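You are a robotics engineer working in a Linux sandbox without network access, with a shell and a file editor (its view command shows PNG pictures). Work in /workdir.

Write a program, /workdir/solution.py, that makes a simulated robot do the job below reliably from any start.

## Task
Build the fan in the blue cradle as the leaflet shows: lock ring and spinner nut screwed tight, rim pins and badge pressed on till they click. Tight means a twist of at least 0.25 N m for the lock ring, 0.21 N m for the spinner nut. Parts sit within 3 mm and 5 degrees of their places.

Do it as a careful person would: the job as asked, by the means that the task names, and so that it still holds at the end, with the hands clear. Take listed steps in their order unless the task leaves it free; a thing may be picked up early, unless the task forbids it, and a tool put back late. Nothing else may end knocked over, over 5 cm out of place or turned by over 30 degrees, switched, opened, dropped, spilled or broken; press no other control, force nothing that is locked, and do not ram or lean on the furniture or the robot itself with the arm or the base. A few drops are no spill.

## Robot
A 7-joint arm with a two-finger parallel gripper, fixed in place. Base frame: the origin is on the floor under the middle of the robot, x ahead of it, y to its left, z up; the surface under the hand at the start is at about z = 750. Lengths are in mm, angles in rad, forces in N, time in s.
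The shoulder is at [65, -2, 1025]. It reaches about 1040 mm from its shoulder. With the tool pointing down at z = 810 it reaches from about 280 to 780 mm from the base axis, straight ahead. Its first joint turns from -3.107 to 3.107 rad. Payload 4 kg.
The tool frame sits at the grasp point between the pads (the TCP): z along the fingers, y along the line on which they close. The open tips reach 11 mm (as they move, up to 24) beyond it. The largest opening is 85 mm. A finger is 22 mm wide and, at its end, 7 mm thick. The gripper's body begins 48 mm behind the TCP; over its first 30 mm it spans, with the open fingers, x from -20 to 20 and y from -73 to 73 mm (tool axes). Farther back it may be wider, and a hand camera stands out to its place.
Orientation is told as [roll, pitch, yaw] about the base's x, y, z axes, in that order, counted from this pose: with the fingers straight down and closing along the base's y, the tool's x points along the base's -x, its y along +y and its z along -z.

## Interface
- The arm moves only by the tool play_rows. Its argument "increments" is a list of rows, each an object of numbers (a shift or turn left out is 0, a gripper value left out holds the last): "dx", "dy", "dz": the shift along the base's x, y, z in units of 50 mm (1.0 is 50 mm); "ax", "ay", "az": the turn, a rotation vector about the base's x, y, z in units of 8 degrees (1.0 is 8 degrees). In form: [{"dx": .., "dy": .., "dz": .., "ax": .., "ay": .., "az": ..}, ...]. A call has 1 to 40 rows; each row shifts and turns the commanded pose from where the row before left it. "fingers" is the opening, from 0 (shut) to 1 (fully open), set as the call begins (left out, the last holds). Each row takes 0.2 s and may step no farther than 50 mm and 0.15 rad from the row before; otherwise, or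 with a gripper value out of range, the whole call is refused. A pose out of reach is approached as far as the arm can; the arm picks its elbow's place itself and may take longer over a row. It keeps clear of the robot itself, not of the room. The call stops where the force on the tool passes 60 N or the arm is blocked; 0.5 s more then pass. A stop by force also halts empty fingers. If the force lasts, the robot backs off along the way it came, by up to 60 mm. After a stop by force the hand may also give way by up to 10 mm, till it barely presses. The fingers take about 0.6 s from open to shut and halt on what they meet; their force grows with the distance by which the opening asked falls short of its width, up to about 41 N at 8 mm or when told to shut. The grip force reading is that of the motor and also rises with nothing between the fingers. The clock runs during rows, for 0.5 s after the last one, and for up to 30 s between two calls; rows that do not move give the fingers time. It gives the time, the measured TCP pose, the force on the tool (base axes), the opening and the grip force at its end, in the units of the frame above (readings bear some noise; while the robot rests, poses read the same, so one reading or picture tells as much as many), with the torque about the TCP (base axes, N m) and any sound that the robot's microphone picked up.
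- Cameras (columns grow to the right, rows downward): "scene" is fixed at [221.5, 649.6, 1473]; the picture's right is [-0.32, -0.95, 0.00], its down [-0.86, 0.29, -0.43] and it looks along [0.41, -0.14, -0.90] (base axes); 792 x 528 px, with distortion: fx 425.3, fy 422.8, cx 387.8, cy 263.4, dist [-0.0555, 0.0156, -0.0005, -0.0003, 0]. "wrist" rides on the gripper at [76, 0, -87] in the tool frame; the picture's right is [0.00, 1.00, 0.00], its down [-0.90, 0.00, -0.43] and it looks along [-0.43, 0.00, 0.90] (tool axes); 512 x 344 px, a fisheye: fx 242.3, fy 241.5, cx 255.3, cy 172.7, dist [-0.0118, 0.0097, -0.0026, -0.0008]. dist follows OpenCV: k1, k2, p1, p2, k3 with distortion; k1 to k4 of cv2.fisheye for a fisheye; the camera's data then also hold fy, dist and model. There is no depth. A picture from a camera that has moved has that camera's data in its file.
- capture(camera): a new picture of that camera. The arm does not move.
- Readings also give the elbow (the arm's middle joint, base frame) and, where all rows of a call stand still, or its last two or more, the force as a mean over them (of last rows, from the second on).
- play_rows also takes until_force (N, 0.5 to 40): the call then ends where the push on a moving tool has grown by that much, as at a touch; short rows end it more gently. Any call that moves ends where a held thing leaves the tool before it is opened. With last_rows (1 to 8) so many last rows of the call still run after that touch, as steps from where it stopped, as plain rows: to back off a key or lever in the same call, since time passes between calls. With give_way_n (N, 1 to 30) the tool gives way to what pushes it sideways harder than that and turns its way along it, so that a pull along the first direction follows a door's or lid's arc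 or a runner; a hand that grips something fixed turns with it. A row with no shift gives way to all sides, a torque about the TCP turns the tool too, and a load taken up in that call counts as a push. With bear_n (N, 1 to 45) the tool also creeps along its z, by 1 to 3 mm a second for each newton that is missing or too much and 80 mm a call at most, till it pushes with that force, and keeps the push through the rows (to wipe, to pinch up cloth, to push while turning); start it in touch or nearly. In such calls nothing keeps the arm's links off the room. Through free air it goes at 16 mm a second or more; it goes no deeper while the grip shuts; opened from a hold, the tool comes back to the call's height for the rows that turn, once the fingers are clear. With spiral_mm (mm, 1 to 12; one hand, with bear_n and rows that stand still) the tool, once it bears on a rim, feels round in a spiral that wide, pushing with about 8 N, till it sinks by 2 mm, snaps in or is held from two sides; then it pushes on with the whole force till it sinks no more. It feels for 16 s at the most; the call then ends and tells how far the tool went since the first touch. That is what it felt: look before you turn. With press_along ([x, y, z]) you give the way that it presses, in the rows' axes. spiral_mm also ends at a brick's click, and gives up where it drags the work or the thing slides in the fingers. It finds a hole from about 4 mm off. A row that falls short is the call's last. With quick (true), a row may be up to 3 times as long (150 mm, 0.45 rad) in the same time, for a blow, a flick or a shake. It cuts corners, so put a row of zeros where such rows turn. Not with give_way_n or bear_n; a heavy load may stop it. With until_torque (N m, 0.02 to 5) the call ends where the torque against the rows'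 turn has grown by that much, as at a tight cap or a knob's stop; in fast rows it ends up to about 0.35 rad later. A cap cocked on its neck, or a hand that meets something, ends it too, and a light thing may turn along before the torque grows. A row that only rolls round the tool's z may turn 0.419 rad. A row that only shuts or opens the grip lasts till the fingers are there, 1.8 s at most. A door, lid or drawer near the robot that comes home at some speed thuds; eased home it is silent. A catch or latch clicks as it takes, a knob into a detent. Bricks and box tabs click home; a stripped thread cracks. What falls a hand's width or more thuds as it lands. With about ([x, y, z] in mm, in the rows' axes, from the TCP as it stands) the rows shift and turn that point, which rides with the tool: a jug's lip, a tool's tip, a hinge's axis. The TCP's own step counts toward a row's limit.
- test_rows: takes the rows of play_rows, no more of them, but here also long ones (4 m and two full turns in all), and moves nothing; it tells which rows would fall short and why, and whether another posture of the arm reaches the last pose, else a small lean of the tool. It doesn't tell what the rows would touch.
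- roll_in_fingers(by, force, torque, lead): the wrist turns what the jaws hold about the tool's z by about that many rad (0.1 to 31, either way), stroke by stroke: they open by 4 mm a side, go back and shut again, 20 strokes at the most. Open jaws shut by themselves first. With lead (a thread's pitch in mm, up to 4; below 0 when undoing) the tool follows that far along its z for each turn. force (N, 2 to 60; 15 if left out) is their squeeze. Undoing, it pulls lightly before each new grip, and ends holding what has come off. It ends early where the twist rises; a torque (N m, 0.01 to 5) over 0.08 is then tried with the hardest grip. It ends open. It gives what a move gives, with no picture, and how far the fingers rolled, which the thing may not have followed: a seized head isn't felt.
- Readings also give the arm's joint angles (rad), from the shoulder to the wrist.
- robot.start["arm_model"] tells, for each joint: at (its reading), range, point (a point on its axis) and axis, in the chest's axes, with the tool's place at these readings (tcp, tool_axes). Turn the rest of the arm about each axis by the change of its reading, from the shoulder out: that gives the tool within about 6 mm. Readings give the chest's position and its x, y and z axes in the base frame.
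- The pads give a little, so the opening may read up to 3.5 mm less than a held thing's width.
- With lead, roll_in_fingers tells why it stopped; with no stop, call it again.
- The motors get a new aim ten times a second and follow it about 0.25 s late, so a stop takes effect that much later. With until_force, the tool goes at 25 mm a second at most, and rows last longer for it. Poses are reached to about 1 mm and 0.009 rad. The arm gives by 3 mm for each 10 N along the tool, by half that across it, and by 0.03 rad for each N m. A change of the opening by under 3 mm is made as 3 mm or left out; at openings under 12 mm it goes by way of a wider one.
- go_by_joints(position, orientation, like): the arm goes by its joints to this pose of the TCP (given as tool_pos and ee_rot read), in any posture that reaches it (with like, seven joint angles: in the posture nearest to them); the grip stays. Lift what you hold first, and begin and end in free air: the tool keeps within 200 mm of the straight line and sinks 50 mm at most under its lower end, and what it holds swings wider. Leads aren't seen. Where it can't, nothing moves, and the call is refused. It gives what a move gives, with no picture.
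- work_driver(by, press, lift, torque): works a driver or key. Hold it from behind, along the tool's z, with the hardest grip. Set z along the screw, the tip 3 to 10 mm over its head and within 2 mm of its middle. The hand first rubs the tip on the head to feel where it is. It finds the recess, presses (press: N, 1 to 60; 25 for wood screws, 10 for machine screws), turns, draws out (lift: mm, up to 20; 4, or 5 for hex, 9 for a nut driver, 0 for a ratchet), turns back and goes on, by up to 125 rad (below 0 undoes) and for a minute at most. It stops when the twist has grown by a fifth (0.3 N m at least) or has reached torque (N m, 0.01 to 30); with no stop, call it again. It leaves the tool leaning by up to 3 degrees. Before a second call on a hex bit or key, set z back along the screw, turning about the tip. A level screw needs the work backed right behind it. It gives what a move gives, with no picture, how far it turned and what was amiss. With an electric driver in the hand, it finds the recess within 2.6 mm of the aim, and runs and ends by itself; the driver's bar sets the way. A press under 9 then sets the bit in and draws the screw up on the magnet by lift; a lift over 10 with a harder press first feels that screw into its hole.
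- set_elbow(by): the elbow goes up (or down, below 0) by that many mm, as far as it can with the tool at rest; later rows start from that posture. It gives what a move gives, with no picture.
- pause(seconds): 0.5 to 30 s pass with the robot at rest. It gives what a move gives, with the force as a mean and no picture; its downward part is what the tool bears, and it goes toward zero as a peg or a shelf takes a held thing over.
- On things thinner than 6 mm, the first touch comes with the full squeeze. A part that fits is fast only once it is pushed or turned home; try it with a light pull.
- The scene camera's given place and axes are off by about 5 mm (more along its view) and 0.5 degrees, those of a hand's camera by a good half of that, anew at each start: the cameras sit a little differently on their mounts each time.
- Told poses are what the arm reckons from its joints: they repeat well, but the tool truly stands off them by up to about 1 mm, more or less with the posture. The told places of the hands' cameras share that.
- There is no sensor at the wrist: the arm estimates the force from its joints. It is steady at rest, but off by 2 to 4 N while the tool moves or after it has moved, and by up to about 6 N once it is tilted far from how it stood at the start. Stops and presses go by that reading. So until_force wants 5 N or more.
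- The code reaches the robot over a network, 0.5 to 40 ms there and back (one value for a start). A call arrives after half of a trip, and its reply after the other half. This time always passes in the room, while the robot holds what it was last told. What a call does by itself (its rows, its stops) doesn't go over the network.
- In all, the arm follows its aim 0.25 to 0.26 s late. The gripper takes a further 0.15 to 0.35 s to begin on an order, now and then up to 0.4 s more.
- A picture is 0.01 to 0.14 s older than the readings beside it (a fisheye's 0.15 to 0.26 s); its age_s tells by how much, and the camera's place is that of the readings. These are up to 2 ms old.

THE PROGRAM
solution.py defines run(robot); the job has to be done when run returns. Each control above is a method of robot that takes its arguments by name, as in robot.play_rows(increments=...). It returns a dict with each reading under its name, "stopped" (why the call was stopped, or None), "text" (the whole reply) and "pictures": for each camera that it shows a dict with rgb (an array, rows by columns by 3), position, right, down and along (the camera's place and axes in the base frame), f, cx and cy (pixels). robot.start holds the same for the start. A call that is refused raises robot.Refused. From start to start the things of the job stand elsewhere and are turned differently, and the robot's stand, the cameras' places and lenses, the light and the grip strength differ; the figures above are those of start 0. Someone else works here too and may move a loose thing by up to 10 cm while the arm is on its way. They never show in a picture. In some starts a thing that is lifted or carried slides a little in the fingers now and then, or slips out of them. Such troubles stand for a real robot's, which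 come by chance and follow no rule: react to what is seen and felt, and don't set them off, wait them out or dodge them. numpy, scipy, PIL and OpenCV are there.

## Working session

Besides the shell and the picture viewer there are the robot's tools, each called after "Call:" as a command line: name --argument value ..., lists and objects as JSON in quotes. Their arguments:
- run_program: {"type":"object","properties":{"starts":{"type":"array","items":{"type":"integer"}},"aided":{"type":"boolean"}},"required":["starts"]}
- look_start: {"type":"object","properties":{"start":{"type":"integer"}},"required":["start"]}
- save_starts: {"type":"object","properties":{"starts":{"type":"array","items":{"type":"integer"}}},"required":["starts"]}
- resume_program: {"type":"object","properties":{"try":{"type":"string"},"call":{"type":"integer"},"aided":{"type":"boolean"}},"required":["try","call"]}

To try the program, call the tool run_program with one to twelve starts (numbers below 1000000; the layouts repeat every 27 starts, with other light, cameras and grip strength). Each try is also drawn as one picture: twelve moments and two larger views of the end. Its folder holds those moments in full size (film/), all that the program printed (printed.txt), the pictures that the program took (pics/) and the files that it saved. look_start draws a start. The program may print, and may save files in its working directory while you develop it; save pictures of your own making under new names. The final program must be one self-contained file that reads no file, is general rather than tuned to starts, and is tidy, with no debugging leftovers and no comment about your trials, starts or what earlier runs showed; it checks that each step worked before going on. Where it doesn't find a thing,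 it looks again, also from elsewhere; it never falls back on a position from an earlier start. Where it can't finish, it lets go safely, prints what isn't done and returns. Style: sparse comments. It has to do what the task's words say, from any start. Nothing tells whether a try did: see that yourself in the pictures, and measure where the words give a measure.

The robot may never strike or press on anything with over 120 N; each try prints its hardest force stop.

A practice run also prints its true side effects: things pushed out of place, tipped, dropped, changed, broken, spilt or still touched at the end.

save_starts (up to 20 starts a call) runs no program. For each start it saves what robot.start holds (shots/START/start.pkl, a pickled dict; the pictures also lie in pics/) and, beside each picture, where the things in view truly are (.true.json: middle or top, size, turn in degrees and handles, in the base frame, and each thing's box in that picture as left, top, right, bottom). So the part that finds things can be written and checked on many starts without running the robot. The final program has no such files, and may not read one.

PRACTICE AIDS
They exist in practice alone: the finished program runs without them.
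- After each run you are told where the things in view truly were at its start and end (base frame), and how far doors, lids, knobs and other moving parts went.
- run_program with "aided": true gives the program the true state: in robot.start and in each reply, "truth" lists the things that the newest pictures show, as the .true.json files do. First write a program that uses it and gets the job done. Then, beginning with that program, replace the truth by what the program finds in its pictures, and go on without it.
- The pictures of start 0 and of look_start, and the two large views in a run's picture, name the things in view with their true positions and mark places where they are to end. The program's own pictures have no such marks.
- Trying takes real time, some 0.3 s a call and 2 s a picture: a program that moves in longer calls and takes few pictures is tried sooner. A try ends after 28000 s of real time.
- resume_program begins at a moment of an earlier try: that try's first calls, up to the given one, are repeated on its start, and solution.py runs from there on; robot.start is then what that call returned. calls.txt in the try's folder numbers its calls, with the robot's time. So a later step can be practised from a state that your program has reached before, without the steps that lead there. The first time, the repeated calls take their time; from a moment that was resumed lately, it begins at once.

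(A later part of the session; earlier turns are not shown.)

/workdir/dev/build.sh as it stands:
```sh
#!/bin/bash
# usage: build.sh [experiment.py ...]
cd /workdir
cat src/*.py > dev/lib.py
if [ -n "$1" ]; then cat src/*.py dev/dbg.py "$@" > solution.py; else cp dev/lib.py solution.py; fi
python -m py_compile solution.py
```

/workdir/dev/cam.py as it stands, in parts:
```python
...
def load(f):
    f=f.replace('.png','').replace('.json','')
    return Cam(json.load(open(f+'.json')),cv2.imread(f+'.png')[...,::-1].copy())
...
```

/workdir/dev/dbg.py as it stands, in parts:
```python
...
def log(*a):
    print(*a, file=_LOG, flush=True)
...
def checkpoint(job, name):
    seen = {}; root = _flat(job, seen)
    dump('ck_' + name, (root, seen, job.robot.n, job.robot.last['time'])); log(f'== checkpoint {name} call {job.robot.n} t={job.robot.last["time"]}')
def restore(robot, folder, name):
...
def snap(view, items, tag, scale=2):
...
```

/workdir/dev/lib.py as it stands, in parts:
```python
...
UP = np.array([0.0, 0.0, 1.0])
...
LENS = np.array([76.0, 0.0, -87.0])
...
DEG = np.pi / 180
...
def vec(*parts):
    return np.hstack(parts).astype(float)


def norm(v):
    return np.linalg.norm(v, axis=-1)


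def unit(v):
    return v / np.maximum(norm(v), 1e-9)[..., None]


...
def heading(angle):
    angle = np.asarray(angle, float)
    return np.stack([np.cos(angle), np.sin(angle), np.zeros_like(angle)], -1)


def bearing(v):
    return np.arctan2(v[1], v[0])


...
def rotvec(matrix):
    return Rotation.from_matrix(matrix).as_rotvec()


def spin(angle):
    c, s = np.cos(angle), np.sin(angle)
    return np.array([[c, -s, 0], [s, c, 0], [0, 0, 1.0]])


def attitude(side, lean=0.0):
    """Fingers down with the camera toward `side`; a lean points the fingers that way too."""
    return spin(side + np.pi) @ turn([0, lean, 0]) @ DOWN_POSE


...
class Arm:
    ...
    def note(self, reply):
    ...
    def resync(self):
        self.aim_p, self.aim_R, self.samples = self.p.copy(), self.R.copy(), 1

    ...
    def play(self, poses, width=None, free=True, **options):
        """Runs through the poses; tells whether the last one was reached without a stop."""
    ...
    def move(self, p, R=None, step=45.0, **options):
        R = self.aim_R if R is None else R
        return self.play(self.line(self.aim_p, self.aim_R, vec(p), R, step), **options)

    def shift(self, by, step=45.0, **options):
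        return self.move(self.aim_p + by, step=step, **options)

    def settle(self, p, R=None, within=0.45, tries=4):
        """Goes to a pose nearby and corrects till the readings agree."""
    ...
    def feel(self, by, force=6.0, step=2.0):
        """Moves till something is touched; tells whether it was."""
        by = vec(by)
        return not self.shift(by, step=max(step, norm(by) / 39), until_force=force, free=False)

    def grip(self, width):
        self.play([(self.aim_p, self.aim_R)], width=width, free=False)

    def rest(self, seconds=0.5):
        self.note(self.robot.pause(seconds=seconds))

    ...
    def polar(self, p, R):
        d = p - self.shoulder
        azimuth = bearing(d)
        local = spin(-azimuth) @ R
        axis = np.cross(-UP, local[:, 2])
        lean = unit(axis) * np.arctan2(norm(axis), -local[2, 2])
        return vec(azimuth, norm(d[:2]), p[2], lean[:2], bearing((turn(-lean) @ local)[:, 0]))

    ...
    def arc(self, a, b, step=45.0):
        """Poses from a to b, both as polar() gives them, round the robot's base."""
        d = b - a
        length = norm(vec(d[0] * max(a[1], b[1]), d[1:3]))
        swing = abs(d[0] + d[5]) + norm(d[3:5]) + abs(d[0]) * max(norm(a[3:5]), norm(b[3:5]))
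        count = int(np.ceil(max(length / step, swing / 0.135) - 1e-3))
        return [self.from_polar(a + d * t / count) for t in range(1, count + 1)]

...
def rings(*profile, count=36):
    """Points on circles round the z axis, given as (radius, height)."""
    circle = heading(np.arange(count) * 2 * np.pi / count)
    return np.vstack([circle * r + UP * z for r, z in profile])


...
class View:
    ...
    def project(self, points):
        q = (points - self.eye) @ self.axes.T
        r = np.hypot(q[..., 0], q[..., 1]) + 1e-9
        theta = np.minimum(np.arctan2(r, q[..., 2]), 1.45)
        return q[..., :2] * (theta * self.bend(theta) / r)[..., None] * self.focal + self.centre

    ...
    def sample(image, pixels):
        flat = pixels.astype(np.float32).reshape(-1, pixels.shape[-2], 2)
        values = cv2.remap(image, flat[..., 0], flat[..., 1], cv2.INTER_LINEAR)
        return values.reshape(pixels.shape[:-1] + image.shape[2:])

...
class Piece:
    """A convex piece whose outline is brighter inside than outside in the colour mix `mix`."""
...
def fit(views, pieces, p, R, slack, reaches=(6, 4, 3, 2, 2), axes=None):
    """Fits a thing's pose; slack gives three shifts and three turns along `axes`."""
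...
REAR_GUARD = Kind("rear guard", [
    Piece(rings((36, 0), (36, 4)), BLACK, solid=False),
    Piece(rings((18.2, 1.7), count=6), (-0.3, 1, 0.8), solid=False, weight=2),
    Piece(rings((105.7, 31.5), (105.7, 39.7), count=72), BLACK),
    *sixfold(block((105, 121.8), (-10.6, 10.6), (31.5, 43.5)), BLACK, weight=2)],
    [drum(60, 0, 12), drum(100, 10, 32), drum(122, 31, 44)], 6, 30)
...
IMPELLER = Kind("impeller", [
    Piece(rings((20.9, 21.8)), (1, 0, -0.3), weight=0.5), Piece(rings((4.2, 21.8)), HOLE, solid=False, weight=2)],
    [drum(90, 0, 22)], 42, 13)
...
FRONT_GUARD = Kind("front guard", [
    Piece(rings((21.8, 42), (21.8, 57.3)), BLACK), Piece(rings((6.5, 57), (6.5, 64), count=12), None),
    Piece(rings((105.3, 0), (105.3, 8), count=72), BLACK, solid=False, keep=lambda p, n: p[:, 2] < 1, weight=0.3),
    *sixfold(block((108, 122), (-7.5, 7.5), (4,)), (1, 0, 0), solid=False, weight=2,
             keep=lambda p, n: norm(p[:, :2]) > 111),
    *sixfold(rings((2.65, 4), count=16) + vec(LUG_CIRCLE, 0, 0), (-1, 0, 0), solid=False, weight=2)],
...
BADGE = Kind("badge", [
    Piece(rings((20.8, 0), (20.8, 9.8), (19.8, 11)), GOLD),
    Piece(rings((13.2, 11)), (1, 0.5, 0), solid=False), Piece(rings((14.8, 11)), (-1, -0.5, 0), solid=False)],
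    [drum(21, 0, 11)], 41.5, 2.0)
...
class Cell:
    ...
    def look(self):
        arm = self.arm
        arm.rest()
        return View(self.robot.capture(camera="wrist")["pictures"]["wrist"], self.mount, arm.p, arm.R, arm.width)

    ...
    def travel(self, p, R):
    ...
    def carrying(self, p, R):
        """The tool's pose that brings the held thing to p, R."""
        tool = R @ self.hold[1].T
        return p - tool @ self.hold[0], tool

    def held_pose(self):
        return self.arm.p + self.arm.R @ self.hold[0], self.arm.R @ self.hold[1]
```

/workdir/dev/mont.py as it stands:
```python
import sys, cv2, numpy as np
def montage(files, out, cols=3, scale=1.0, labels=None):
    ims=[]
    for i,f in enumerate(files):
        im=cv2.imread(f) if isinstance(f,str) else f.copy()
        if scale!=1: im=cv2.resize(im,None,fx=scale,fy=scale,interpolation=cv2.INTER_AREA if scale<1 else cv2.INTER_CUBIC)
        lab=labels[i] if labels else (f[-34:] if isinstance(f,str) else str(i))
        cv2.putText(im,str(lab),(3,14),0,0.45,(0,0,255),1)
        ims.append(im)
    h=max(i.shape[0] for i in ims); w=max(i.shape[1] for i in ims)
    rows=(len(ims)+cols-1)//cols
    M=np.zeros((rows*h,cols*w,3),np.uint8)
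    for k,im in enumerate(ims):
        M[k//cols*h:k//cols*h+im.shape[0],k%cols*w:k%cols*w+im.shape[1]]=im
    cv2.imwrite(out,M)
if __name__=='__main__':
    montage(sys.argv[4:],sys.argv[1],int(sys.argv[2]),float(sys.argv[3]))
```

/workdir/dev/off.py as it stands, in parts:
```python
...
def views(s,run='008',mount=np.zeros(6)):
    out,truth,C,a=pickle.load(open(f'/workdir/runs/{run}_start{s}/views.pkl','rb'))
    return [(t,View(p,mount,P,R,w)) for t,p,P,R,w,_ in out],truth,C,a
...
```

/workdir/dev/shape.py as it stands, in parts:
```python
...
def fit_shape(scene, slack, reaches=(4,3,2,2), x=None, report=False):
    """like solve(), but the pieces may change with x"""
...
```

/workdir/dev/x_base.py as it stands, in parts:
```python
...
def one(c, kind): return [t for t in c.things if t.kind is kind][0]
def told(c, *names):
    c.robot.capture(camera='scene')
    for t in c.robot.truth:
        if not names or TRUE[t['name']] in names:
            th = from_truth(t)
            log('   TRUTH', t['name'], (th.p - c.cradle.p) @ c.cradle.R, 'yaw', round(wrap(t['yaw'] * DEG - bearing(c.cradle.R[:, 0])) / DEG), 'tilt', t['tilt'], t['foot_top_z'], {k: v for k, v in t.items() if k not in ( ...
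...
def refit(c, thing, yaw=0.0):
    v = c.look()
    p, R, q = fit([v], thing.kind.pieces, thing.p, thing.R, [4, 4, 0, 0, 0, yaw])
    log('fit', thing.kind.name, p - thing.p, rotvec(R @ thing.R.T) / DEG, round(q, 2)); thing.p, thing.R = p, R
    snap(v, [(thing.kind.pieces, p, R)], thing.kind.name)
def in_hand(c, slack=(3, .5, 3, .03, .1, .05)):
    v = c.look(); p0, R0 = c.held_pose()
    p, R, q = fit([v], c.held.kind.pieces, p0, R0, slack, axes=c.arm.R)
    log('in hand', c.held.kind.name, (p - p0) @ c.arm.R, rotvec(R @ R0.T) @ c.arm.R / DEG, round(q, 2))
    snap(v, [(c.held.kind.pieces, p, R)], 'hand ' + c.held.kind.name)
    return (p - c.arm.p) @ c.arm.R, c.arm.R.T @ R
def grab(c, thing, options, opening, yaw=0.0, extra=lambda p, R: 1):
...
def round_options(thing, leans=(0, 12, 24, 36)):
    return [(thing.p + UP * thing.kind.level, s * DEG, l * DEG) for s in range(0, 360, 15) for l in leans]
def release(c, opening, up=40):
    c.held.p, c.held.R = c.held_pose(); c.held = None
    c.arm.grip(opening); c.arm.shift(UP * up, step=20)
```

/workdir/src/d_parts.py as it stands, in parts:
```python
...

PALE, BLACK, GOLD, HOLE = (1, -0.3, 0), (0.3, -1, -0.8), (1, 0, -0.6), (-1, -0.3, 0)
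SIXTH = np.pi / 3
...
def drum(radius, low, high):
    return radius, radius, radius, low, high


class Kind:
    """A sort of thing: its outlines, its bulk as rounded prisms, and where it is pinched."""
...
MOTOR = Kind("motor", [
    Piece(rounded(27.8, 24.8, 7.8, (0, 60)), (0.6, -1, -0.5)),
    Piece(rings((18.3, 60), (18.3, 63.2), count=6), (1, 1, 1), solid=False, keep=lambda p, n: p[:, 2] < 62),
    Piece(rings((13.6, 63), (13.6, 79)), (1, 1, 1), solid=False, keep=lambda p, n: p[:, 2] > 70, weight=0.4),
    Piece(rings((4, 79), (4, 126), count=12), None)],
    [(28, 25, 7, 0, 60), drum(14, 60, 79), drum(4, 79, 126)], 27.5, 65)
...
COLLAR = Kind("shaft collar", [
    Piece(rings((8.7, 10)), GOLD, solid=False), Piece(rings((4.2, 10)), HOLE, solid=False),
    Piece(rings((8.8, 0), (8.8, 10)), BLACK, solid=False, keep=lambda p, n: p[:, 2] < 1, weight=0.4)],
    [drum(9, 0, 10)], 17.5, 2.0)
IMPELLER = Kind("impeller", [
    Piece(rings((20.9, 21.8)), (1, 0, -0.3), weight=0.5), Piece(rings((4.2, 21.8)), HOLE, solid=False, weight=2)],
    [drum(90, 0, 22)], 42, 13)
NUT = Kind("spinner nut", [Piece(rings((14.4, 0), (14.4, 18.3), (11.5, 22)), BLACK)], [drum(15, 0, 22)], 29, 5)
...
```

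```bash
cd /workdir && cat > dev/t11.py <<'EOF'
from shape import *
S9=[0,3,8,10,14,21,25,26]
cal=pickle.load(open('/workdir/dev/cal9.pkl','rb'))
B=np.array([(33,24),(50,44),(60,50),(70,48),(80,37),(86,20),(86,5),(80,-11),(70,-20),(58,-23),(42,-20),(33,-16)],float)
def blade(d):
    c=vec(58,12); b=B+unit(B-c)*d[:12,None]
    return np.column_stack([b,11+d[12]+(0.26+d[13]*.05)*(b[:,1]-0.2*b[:,0])])
items=[]
for s in S9:
    vs,truth,_,_=views(s,'009',cal[s][0])
    t=[t for t in truth if t['name']=='small impeller'][0]
    R=spin(t['yaw']*DEG); p=vec(t['centre'][:2],750)+R@vec(-6.3,4.6,0)
    use=[v for _,v in vs if norm(v.eye-p)<420 and v.sample(v.clear,v.project(p)[None,None])[0,0]>.9]
    p=fit(use,IMPELLER.pieces,p,R,[2,2,0,0,0,0],(3,2,2))[0]
    items+=[(v,p,R) for v in use]
def scene(x):
    pcs=[Piece(blade(x)@spin(i*2*np.pi/3).T,(1,0,-.3),solid=False,keep=lambda p,n:norm(p[:,:2])>44) for i in range(3)]
    return [(v,pcs,p,R) for v,p,R in items]
x,q,m,sd=fit_shape(scene,[2]*14,(5,4,3,2,2))
print(q,m,x); print(blade(x).round(1).tolist())
EOF
python dev/t11.py
```

```text
0.7924508465736848 0.41816343849878235 [ 0.17  3.31  0.68 -1.64 -1.01  0.43  1.56  3.54  4.99  4.3   2.35  0.53  0.66 -1.24]
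[[32.8, 24.1, 15.1], [49.2, 47.2, 19.1], [60.0, 50.7, 19.3], [69.5, 46.4, 18.1], [79.3, 36.2, 15.7], [86.4, 20.1, 12.2], [87.5, 4.6, 9.1], [82.4, -13.6, 5.7], [71.8, -24.7, 3.9], [58.0, -27.3, 4.0], [40.9, -22.1, 5.7], [32.6, -16.4, 7.1]]
```

```bash
cd /workdir && python - <<'EOF'
s=open('src/d_parts.py').read()
s=s.replace('''IMPELLER = Kind("impeller", [
    Piece(rings((20.9, 21.8)), (1, 0, -0.3), weight=0.5), Piece(rings((4.2, 21.8)), HOLE, solid=False, weight=2)],
    [drum(90, 0, 22)], 42, 13)''','''BLADE = np.array([(x, y, 11.7 + 0.2 * y - 0.04 * x) for x, y in (
    (33, 24), (49, 46.5), (60, 50.7), (70, 46.5), (79.5, 36), (86, 20), (87.5, 4.5), (82.5, -13.5), (72, -24.5),
    (58, -27), (41, -22))])
IMPELLER = Kind("impeller", [
    Piece(rings((20.9, 21.8)), RUST, solid=False), Piece(rings((4.2, 21.8)), HOLE, solid=False, weight=3),
    *[Piece(BLADE @ spin(2 * i * SIXTH).T, RUST, solid=False, keep=lambda p, n: norm(p[:, :2]) > 44, weight=0.2)
      for i in range(3)]],
    [drum(90, 0, 22)], 42, 12.5)''')
s=s.replace("PALE, BLACK, GOLD, HOLE = (1, -0.3, 0), (0.3, -1, -0.8), (1, 0, -0.6), (-1, -0.3, 0)","PALE, BLACK, GOLD, RUST, HOLE = (1, -0.3, 0), (0.3, -1, -0.8), (1, 0, -0.6), (1, 0, -0.3), (-1, -0.3, 0)")
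open('src/d_parts.py','w').write(s)
EOF
cat >> dev/x_base.py <<'EOF'
def thread(c, thing, start, end, psi=0.0, force=6):
    arm = c.arm; m = one(c, MOTOR)
    R = attitude(bearing(m.p - arm.shoulder) + psi)
    def at(h): return m.p + UP * h - R @ c.hold[0], R
    c.travel(*at(start + 14))
    arm.settle(*at(start + 3), within=0.3)
    arm.feel((end - start - 5) * UP, force); log(thing.kind.name, 'at', c.held_pose()[0] - m.p)
    snap(c.look(), [(thing.kind.pieces, *c.held_pose())], 'placed')
def imp_options(i, leans):
    out = []
    for l in leans:
        for k in range(3):
            for base, off in ((136 + .3 * l, 7),) + (((316, -7),) if l == 0 else ()):
                side = bearing(i.R[:, 0]) + (base + 120 * k) * DEG
                out.append((i.p + UP * 12.5 + heading(side) * np.sign(off) * max(0, 7 - l * DEG / .06), side, l * DEG))
    return out
EOF
cat > dev/x4.py <<'EOF'
def run(robot):
    c = restore(robot, '014_start3', 'collar'); arm = c.arm
    m = one(c, MOTOR); i = one(c, IMPELLER)
    grab(c, i, imp_options(i, (0, 12, 24)), 50, .1)
    spot = vec(330, 490, 750); G = spin(.5) @ i.R
    c.travel(*c.carrying(spot + 20 * UP, G)); arm.feel(-24 * UP, 6); log('down at', c.held_pose()[0] - spot)
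    release(c, 50); told(c, IMPELLER); i.p[2] = 750; i.R = G
    grab(c, i, imp_options(i, (0,)), 50, .1)
    thread(c, i, 126, 90)
    release(c, 50, 50); told(c, IMPELLER)
    checkpoint(c, 'imp')
    n = one(c, NUT)
    grab(c, n, round_options(n), 50)
    thread(c, n, 126, 112, psi=1.5)
    told(c, NUT)
    checkpoint(c, 'nut_on')
    for k in range(4):
        r = arm.note(c.robot.roll_in_fingers(by=31.0, force=20, torque=0.35, lead=1.25)); arm.resync()
        told(c, NUT, IMPELLER, COLLAR)
        if r['stopped']: break
    snap(c.look(), [], 'nut'); c.held = None
    checkpoint(c, 'nut')
    az = bearing(arm.p - arm.shoulder)
    arm.play(arm.arc(arm.polar(arm.p, arm.R), arm.polar(arm.p, attitude(az + 1.0))))
    arm.grip(0); arm.rest()
    for k in range(18):
        arm.play([(arm.aim_p, spin(-0.04) @ arm.aim_R)], free=False); log('      yaw', round(bearing(arm.R[:, 0]), 3))
        if k % 6 == 5: told(c, NUT, IMPELLER)
EOF
dev/build.sh dev/x_base.py dev/x4.py
cat > dev/show.sh <<'EOF'
#!/bin/bash
# compact log
grep -vE "#[0-9]+ play[0-9]+  t.* g[0-9.]+ $|#[0-9]+ play1 \{'fingers'.* g[0-9.]+ $" /workdir/runs/$1/log.txt | sed -E 's/stopped in row ([0-9]+): the force on the tool changed by as much as was asked.*/TOUCH@\1/; s/np\.float64//g; s/ \{\}$//' | cut -c1-${2:-260}
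EOF
chmod +x dev/show.sh
```

```text
(no output)
```

Call:
resume_program --try "014_start3" --call 114 --aided true

```text
start 3: the program ran to its end; ended at 603 s after 110 calls; force stops 0; side effects: sf spinner is still touched; picture: runs/016_start3/film.png
truly, at the start (base frame, mm): fan motor middle [608.0, 35.0, 813.0], turned 24.0 degrees; dished rear guard middle [384.0, 496.0, 772.0], turned -86.0 degrees; shaft collar middle [534.0, -56.0, 755.0], turned 74.0 degrees; small impeller middle [663.0, 418.0, 761.0], turned -165.0 degrees; small front guard middle [380.0, -103.0, 782.0], turned -95.0 degrees; lock ring middle [457.0, -338.0, 757.0], turned -27.0 degrees; spinner nut middle [656.0, -237.0, 761.0], turned -29.0 degrees; centre badge middle [569.0, 598.0, 755.0], turned -90.0 degrees; rim pin middle [346.0, 169.0, 756.0], turned 23.0 degrees; rim pin middle [488.0, 81.0, 756.0], turned 102.0 degrees; rim pin middle [379.0, 306.0, 756.0], turned -139.0 degrees; rim pin middle [439.0, 339.0, 756.0], turned 156.0 degrees; rim pin middle [625.0, 132.0, 756.0], turned -105.0 degrees; rim pin middle [536.0, 49.0, 756.0], turned 109.0 degrees; leaflet middle [789.0, 76.0, 883.0], turned -85.0 degrees
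truly, at the end (base frame, mm): fan motor middle [470.0, 190.0, 823.0], turned 89.0 degrees; dished rear guard middle [470.0, 190.0, 842.0], turned -93.0 degrees; small impeller middle [463.0, 194.0, 861.0], turned -173.0 degrees; small front guard middle [380.0, -103.0, 782.0], turned -95.0 degrees; lock ring middle [470.0, 190.0, 831.0], turned 175.0 degrees; spinner nut middle [470.0, 190.0, 883.0], turned 74.0 degrees; centre badge middle [569.0, 598.0, 755.0], turned -90.0 degrees; rim pin middle [346.0, 169.0, 756.0], turned 23.0 degrees; rim pin middle [379.0, 306.0, 756.0], turned -139.0 degrees; rim pin middle [439.0, 339.0, 756.0], turned 156.0 degrees; rim pin middle [625.0, 132.0, 756.0], turned -105.0 degrees; leaflet middle [789.0, 76.0, 883.0], turned -85.0 degrees
```

```bash
cd /workdir && dev/show.sh 016_start3 | grep -v yaw\ [-0-9]*\\. ; tail -45 runs/016_start3/log.txt | grep -oE " m\[[^]]*\]" | awk '{print $3}' | tr '\n' ' '; python dev/mont.py view/a.png 4 0.48 runs/016_start3/s*.jpg
```

```text
restored collar 114 308.5 308.5
grasp impeller ((0.7211817804003524), array([673.45, 413.68, 762.5 ]), (-0.44331363000655966), 0.20943951023931956, 12, (0.20070018842434365))
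fit impeller [-0.6  -0.29  0.  ] [0.   0.   0.23] 0.81
  #122 play7 {'until_force': 8} t320.1 p[671.6, 413.9, 786.2] f[-0.9, -0.6, 0.2] m[-0.12, -0.01, -0.05] w50.4 g0.1 
in hand impeller [-0.21  0.5  -0.01] [-0.29 -0.39 -1.94] 0.68
  #129 play12 {'until_force': 6} t331.0 p[331.8, 489.5, 787.2] f[0.4, 0.3, 0.8] m[-0.13, -0.05, -0.02] w40.8 g36.5 TOUCH@12
down at [-0.52 -0.28 -0.1 ]
   TRUTH small impeller [-140.55  299.57    0.  ] yaw -134 tilt 0 [750.0, 772.0]
grasp impeller ((1.9988575333740892), array([325.97, 483.67, 762.5 ]), (7.328293000200831), 0.0, 12, 1.0)
  #135 set_ {'by': 80} t338.5 p[325.8, 484.2, 829.2] f[0.3, 0.0, -0.8] m[-0.14, 0.0, -0.15] w84.8 g0.1 out of reach, approached as far as the arm can: row 1
fit impeller [ 0.3  -0.65  0.  ] [0.   0.   1.86] 0.82
  #144 play7 {'until_force': 8} t346.6 p[326.2, 482.5, 784.1] f[-1.0, -1.3, 0.2] m[0.04, -0.35, -0.09] w49.9 g0.1 
in hand impeller [-0.53  0.01  0.26] [-0.18 -0.28 -0.44] 0.76
  #157 play21 {'until_force': 6} t363.7 p[464.1, 187.5, 885.3] f[0.8, 0.3, 1.8] m[-0.16, -0.04, 0.03] w40.4 g36.7 TOUCH@21
impeller at [-0.03  0.1  90.07]
   TRUTH small impeller [ -0.46   0.69 100.  ] yaw -170 tilt 0 [850.0, 872.0]
== checkpoint imp call 162 t=367.1
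grasp spinner nut ((1.9941761056373484), array([ 656., -237.,  755.]), 6.021385919380437, 0.0, 12, 1.0)
fit spinner nut [-0.15  0.41  0.  ] [0. 0. 0.] 1.0
  #173 play7 {'until_force': 8} t380.4 p[655.3, -236.0, 777.9] f[-0.5, -0.2, 0.9] m[0.02, -0.08, -0.15] w50.4 g0.0 
in hand spinner nut [-0.72  0.04  0.59] [ 0.13 -3.74 -0.02] 0.84
  #189 play10 {'until_force': 6} t399.1 p[470.3, 189.6, 907.9] f[1.6, -1.2, 1.7] m[0.24, 0.02, 0.0] w30.0 g36.9 TOUCH@8
spinner nut at [  0.21  -0.86 119.6 ]
   TRUTH spinner nut [ -0.47   0.12 129.  ] yaw 97 tilt 0 [879.0, 901.0]
== checkpoint nut_on call 192 t=400.1
  #193 roll {'by': 31.0, 'force': 20, 'torque': 0.35, 'lead': 1.25} t468.0 p[470.6, 189.7, 904.8] f[-0.69, 0.19, 0.78] m[0.04, -0.23, -0.08] w44.9 g0.0 fingers rolled: 17.802 | strokes: 6
   TRUTH small impeller [ -0.59   0.45 100.  ] yaw -172 tilt 0 [850.0, 872.0]
   TRUTH spinner nut [ -0.47   0.12 126.  ] yaw 157 tilt 0 [876.0, 898.0]
  #195 roll {'by': 31.0, 'force': 20, 'torque': 0.35, 'lead': 1.25} t530.1 p[470.7, 190.6, 903.4] f[1.24, -0.03, -0.76] m[-0.15, 0.1, -0.15] w44.9 g0.0 fingers rolled: 12.566 | strokes: 5
   TRUTH small impeller [ -0.65   0.33 100.  ] yaw -173 tilt 0 [850.0, 872.0]
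   TRUTH spinner nut [ -0.47   0.12 123.  ] yaw 157 tilt 0 [873.0, 895.0]
  #197 roll {'by': 31.0, 'force': 20, 'torque': 0.35, 'lead': 1.25} t582.3 p[470.4, 190.3, 901.9] f[-0.76, 0.63, -0.3] m[-0.14, -0.41, -0.11] w44.9 g0.1 fingers rolled: 7.4 | strokes: 5 | stopped: the twist at the wrist rose to the torque asked for
   TRUTH small impeller [ -0.46   0.69 100.  ] yaw -170 tilt 0 [850.0, 872.0]
   TRUTH spinner nut [ -0.47   0.12 122.  ] yaw 84 tilt 0 [872.0, 894.0]
== checkpoint nut call 200 t=583.4
   TRUTH small impeller [ -0.65   0.33 100.  ] yaw -173 tilt 0 [850.0, 872.0]
   TRUTH spinner nut [ -0.47   0.12 122.  ] yaw 74 tilt 0 [872.0, 894.0]
   TRUTH small impeller [ -0.65   0.33 100.  ] yaw -173 tilt 0 [850.0, 872.0]
   TRUTH spinner nut [ -0.47   0.12 122.  ] yaw 74 tilt 0 [872.0, 894.0]
   TRUTH small impeller [ -0.65   0.33 100.  ] yaw -173 tilt 0 [850.0, 872.0]
   TRUTH spinner nut [ -0.47   0.12 122.  ] yaw 74 tilt 0 [872.0, 894.0]
-0.21] -0.15] 0.11] 0.69] 0.58] 0.68] 0.73] 0.64] 0.62] 0.45] 0.5] 0.33] 0.41] 0.37] 0.37] 0.26] 0.32] 0.05] 0.16] -0.08] 
```

View /workdir/view/a.png

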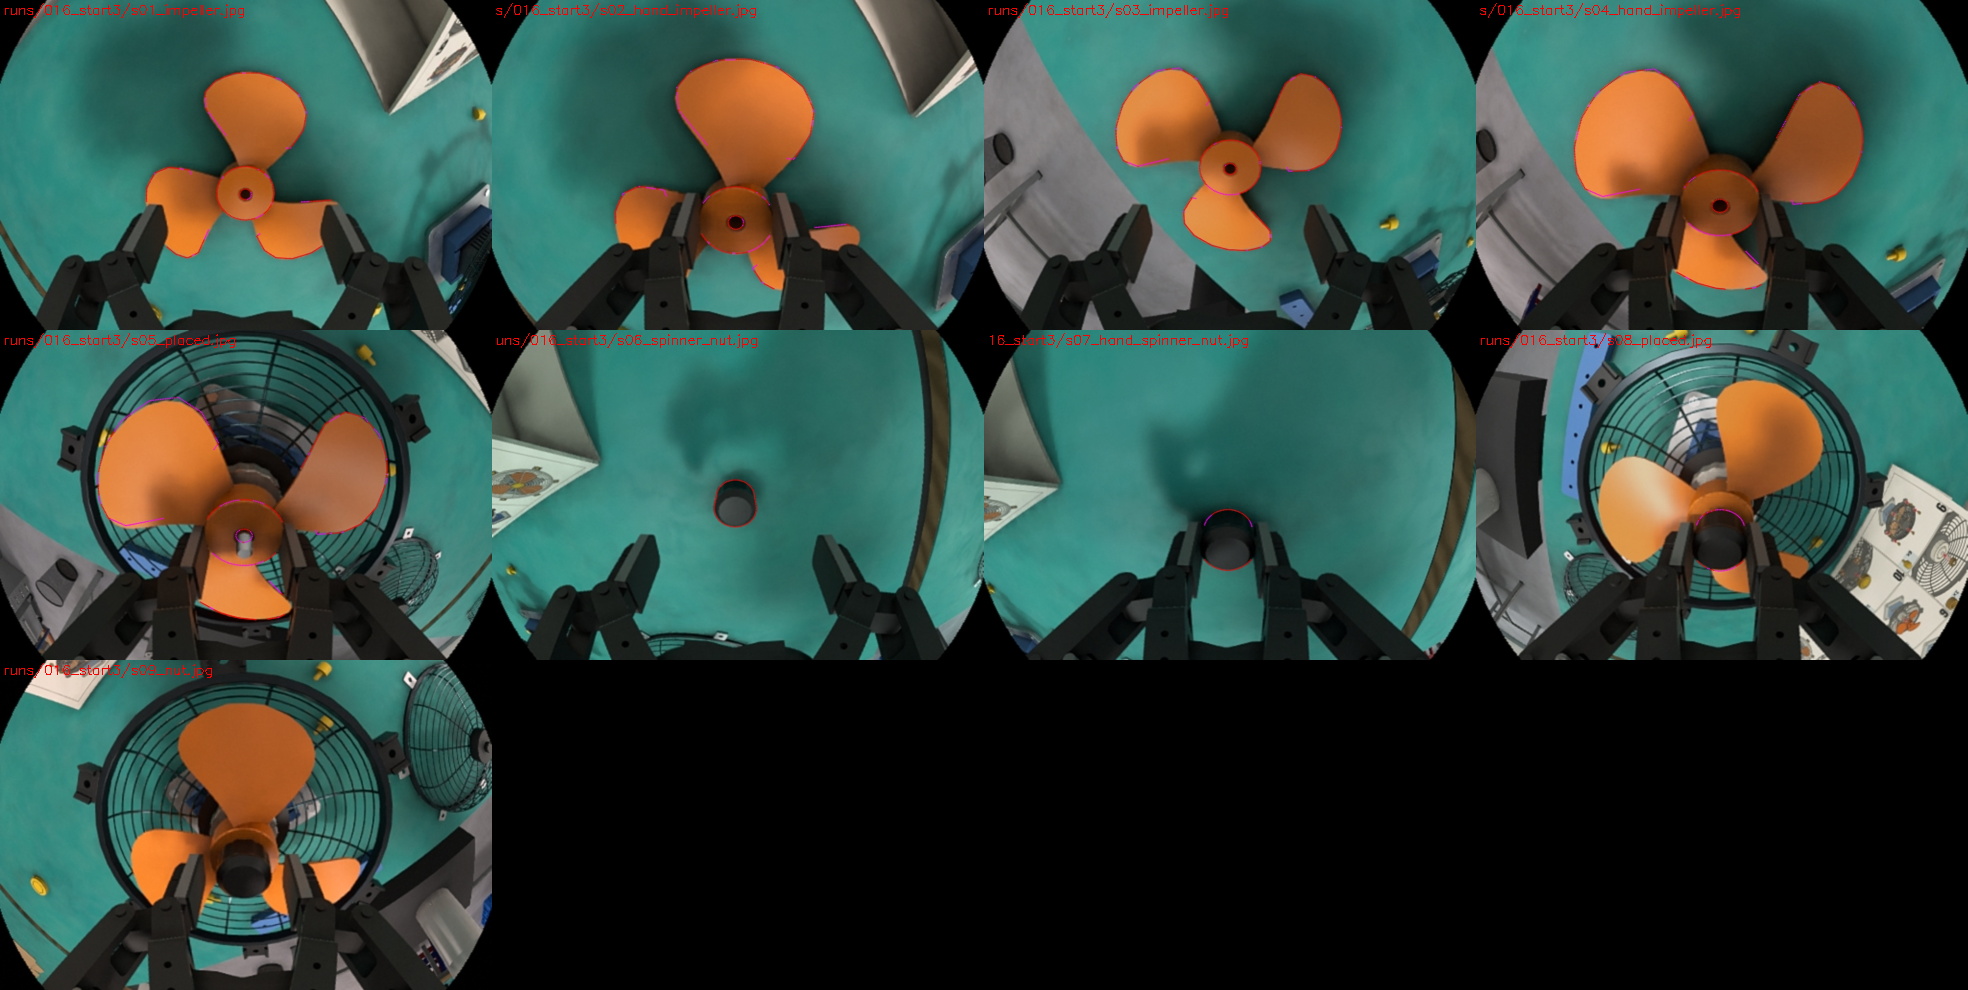

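```bash
cd /workdir && cat >> dev/x_base.py <<'EOF'
def fg_step(c):
    arm = c.arm; m = one(c, MOTOR); g = one(c, REAR_GUARD); f = one(c, FRONT_GUARD)
    az = bearing(m.p - arm.shoulder); arm.grip(85); vs = []
    for psi in (0.5, -0.5):
        R = attitude(az + psi, 20 * DEG); c.travel(m.p + UP * 320 - R @ LENS, R); vs.append(c.look())
    p, R, q = fit(vs, REAR_GUARD.pieces[2:], m.p + 60 * UP, g.R, [1, 1, 1, .01, .01, .06])
    log('rear guard', p - m.p, rotvec(R @ m.R.T) / DEG, q); g.p, g.R = p, R
    snap(vs[0], [(REAR_GUARD.pieces[2:], p, R)], 'rg'); told(c, REAR_GUARD)
    grab(c, f, round_options(f), 64, .1)
    c.hold = in_hand(c, (1, 1, 1, .03, .03, .05))
    seat = m.p + 100 * UP; G0 = spin(bearing(g.R[:, 0]))
    G = min([G0 @ spin(i * SIXTH) for i in range(6)], key=lambda G: abs(arm.polar(*c.carrying(seat, G))[5]))
    c.travel(*c.carrying(seat + 50 * UP, G))
    arm.move(*c.carrying(seat + 8 * UP, G), step=10); arm.settle(*c.carrying(seat + 8 * UP, G))
    snap(c.look(), [(FRONT_GUARD.pieces, *c.held_pose()), (REAR_GUARD.pieces[2:], g.p, g.R)], 'fg_over')
    arm.feel(-12 * UP, 6); log('front guard at', c.held_pose()[0] - m.p)
    release(c, 60, 50); told(c, FRONT_GUARD, REAR_GUARD); refit(c, f, .05)
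EOF
cat > dev/x5.py <<'EOF'
def run(robot):
    c = restore(robot, '016_start3', 'nut'); arm = c.arm
    m = one(c, MOTOR); n = one(c, NUT); n.p = m.p + 112 * UP
    arm.shift(UP * 50)
    fg_step(c)
    checkpoint(c, 'fg')
    b = one(c, BADGE)
    grab(c, b, round_options(b), 60)
    spot = vec(330, 490, 750); G = spin(.3) @ b.R
    c.travel(*c.carrying(spot + 20 * UP, G)); arm.feel(-24 * UP, 6); log('down at', c.held_pose()[0] - spot)
    release(c, 60); b.p[2] = 750; b.R = G
    grab(c, b, round_options(b, (0,)), 60)
    thread(c, b, 164, 157)
    told(c, BADGE)
    checkpoint(c, 'badge_on')
    for k in range(12):
        arm.shift(-UP * 1.2, free=False); log('      badge', c.held_pose()[0] - m.p)
        if k % 3 == 2: told(c, BADGE)
    release(c, 60); told(c, BADGE, FRONT_GUARD); snap(c.look(), [], 'end')
EOF
dev/build.sh dev/x_base.py dev/x5.py
```

```text
(no output)
```

Call:
resume_program --try "016_start3" --call 200 --aided true

```text
start 3: the program ran to its end; ended at 686 s after 103 calls; force stops 0; side effects: none; picture: runs/017_start3/film.png
truly, at the start (base frame, mm): fan motor middle [608.0, 35.0, 813.0], turned 24.0 degrees; dished rear guard middle [384.0, 496.0, 772.0], turned -86.0 degrees; shaft collar middle [534.0, -56.0, 755.0], turned 74.0 degrees; small impeller middle [663.0, 418.0, 761.0], turned -165.0 degrees; small front guard middle [380.0, -103.0, 782.0], turned -95.0 degrees; lock ring middle [457.0, -338.0, 757.0], turned -27.0 degrees; spinner nut middle [656.0, -237.0, 761.0], turned -29.0 degrees; centre badge middle [569.0, 598.0, 755.0], turned -90.0 degrees; rim pin middle [346.0, 169.0, 756.0], turned 23.0 degrees; rim pin middle [488.0, 81.0, 756.0], turned 102.0 degrees; rim pin middle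 [379.0, 306.0, 756.0], turned -139.0 degrees; rim pin middle [439.0, 339.0, 756.0], turned 156.0 degrees; rim pin middle [625.0, 132.0, 756.0], turned -105.0 degrees; rim pin middle [536.0, 49.0, 756.0], turned 109.0 degrees; leaflet middle [789.0, 76.0, 883.0], turned -85.0 degrees
truly, at the end (base frame, mm): dished rear guard middle [470.0, 190.0, 842.0], turned -91.0 degrees; small impeller middle [463.0, 194.0, 861.0], turned -171.0 degrees; small front guard middle [471.0, 190.0, 892.0], turned -31.0 degrees; lock ring middle [470.0, 190.0, 831.0], turned 177.0 degrees; spinner nut middle [470.0, 190.0, 883.0], turned 83.0 degrees; centre badge middle [471.0, 190.0, 924.0], turned -109.0 degrees; rim pin middle [346.0, 169.0, 756.0], turned 23.0 degrees; rim pin middle [379.0, 306.0, 756.0], turned -139.0 degrees; rim pin middle [439.0, 339.0, 756.0], turned 156.0 degrees; rim pin middle [625.0, 132.0, 756.0], turned -105.0 degrees; leaflet middle [789.0, 76.0, 883.0], turned -85.0 degrees
```

```bash
cd /workdir && dev/show.sh 017_start3 | sed '/checkpoint badge_on/q'; sed -n '/checkpoint badge_on/,$p' runs/017_start3/log.txt | sed -z 's/\n      badge/ badge/g' | cut -c1-250;  python dev/mont.py view/a.png 4 0.48 runs/017_start3/s*.jpg
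```

```text
restored nut 200 583.4 583.4
rear guard [ 0.07 -0.61 59.51] [ -0.2   -0.12 179.82] 0.7617209216154733
   TRUTH dished rear guard [-0.47  0.12 70.  ] yaw -90 tilt 0 [820.0, 864.0]
grasp front guard ((1.9975385385074527), array([ 380., -103.,  796.]), 6.021385919380437, 0.0, 12, 1.0)
  #211 set_ {'by': 80} t598.4 p[379.5, -103.5, 862.9] f[-1.0, -1.0, -0.9] m[0.0, -0.31, -0.12] w84.8 g0.1 out of reach, approached as far as the arm can: row 1
fit front guard [-0.26  0.08  0.  ] [0.   0.   0.23] 0.83
  #217 play7 {'until_force': 8} t604.2 p[379.6, -102.4, 818.2] f[-1.3, 0.3, 0.0] m[-0.13, -0.3, -0.02] w63.6 g0.0 
in hand front guard [ 0.01 -0.05 -0.85] [-0.09 -0.38 -0.08] 0.82
in hand front guard [-0.02 -0.15 -0.75] [-0.16 -0.3  -0.16] 0.81
  #234 play6 {'until_force': 6} t621.5 p[470.2, 190.3, 928.1] f[-0.7, 0.7, 1.7] m[-0.21, -0.14, -0.09] w43.2 g36.4 TOUCH@6
front guard at [  0.03  -0.13 100.55]
   TRUTH dished rear guard [-0.47  0.12 70.  ] yaw -90 tilt 0 [820.0, 864.0]
   TRUTH small front guard [ -0.47   0.12 110.  ] yaw -30 tilt 0 [860.0, 924.0]
fit front guard [0.02 0.01 0.  ] [-0.   -0.    0.05] 0.81
== checkpoint fg call 239 t=624.8
grasp badge ((0.7393391750141141), array([569., 598., 752.]), 0.7853981633974483, 0.4188790204786391, 12, 1.0)
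fit badge [-0.26 -0.36  0.  ] [0. 0. 0.] 0.98
  #246 play7 {'until_force': 8} t634.8 p[566.7, 596.2, 776.7] f[0.7, -0.2, 0.2] m[-0.22, 0.07, -0.06] w60.4 g0.1 
in hand badge [ 0.16  0.17 -0.23] [-0.57  1.05  0.89] 0.98
  #255 play12 {'until_force': 6} t646.6 p[328.4, 488.4, 777.4] f[-0.3, -1.6, 2.2] m[0.08, -0.04, -0.21] w41.2 g36.4 TOUCH@12
down at [-0.65  0.51  0.4 ]
grasp badge ((1.998932235416201), array([329.35, 490.51, 752.  ]), 1.0471975511965976, 0.0, 12, 1.0)
fit badge [0.22 0.05 0.  ] [0. 0. 0.] 1.0
  #268 play7 {'until_force': 8} t659.5 p[329.7, 491.1, 774.0] f[-0.1, 0.8, 0.7] m[-0.27, -0.2, -0.11] w60.0 g0.1 
in hand badge [ 0.65  0.01 -0.32] [-0.21  0.62 -0.17] 0.99
  #279 play6 {'until_force': 6} t672.4 p[470.3, 190.0, 943.4] f[-0.5, -0.9, 2.5] m[-0.03, -0.19, -0.09] w41.5 g36.3 TOUCH@6
badge at [  0.04   0.09 159.4 ]
   TRUTH centre badge [  0.53   0.12 169.  ] yaw -108 tilt 0 [919.0, 930.0]
== checkpoint badge_on call 282 t=673.4
== checkpoint badge_on call 282 t=673.4
  #283 play1  t674.2 p[470.4, 190.0, 943.4] f[-0.6, -0.8, 3.9] m[-0.04, -0.17, -0.09] w41.5 g37.0  badge [  0.19   0.11 159.4 ]
  #284 play1  t675.0 p[470.4, 190.1, 943.3] f[-1.1, -0.9, 6.3] m[-0.06, -0.15, -0.08] w41.5 g36.8  badge [  0.19   0.21 159.3 ]
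  #285 play1  t675.7 p[470.5, 190.1, 943.3] f[-1.9, -1.3, 9.8] m[-0.08, -0.12, -0.1] w41.5 g36.9  badge [  0.29   0.21 159.3 ]
   TRUTH centre badge [  0.53   0.12 169.  ] yaw -108 tilt 0 [919.0, 930.0] {}
  #287 play1  t676.5 p[470.5, 190.2, 943.3] f[-2.4, -1.7, 11.7] m[-0.07, -0.11, -0.09] w41.5 g36.4  badge [  0.33   0.33 159.3 ]
  #288 play1  t677.3 p[470.6, 190.2, 943.2] f[-3.0, -1.8, 13.4] m[-0.07, -0.13, -0.09] w41.5 g37.0  badge [  0.43   0.33 159.2 ]
  #289 play1  t678.0 p[470.6, 190.2, 943.2] f[-3.1, -2.1, 15.4] m[-0.09, -0.08, -0.09] w41.5 g36.9  badge [  0.43   0.33 159.2 ]
   TRUTH centre badge [  0.53   0.12 169.  ] yaw -108 tilt 0 [919.0, 930.0] {}
  #291 play1  t678.8 p[470.7, 190.2, 943.2] f[-3.5, -2.3, 17.2] m[-0.1, -0.07, -0.07] w41.5 g36.9  badge [  0.57   0.35 159.2 ]
  #292 play1  t679.6 p[470.7, 190.2, 943.1] f[-4.2, -2.4, 18.9] m[-0.08, -0.09, -0.1] w41.5 g36.5  badge [  0.57   0.35 159.1 ]
  #293 play1  t680.3 p[470.8, 190.3, 943.1] f[-4.7, -2.7, 20.6] m[-0.08, -0.09, -0.11] w41.5 g36.7  badge [  0.7    0.46 159.1 ]
   TRUTH centre badge [  0.53   0.12 169.  ] yaw -108 tilt 0 [919.0, 930.0] {}
  #295 play1  t681.1 p[470.8, 190.4, 942.2] f[-5.3, -4.2, 21.6] m[0.05, -0.04, -0.13] w41.5 g37.1 heard: snap badge [  0.7    0.56 158.2 ]
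  #296 play1  t681.9 p[470.9, 190.4, 942.2] f[-5.2, -4.7, 23.2] m[0.12, -0.01, -0.15] w41.5 g37.1  badge [  0.8    0.56 158.2 ]
  #297 play1  t682.6 p[471.1, 190.5, 942.2] f[-5.8, -4.9, 24.9] m[0.12, -0.07, -0.16] w41.5 g36.8  badge [  1.04   0.68 158.2 ]
   TRUTH centre badge [  1.53   1.12 168.  ] yaw -108 tilt 0 [918.0, 929.0] {}
  #299 play1 {'fingers': 0.71} t684.2 p[471.7, 190.9, 942.0] f[-0.96, -0.98, 0.11] m[-0.09, -0.23, -0.18] w60.4 g0.2 
  #300 play2  t685.2 p[470.4, 189.8, 969.3] f[-0.5, 0.0, 0.1] m[0.05, -0.13, -0.25] w60.4 g0.0 
   TRUTH small front guard [  0.53   0.12 110.  ] yaw -31 tilt 0 [860.0, 924.0] {}
   TRUTH centre badge [  0.53   0.12 168.  ] yaw -109 tilt 0 [918.0, 929.0] {}
```

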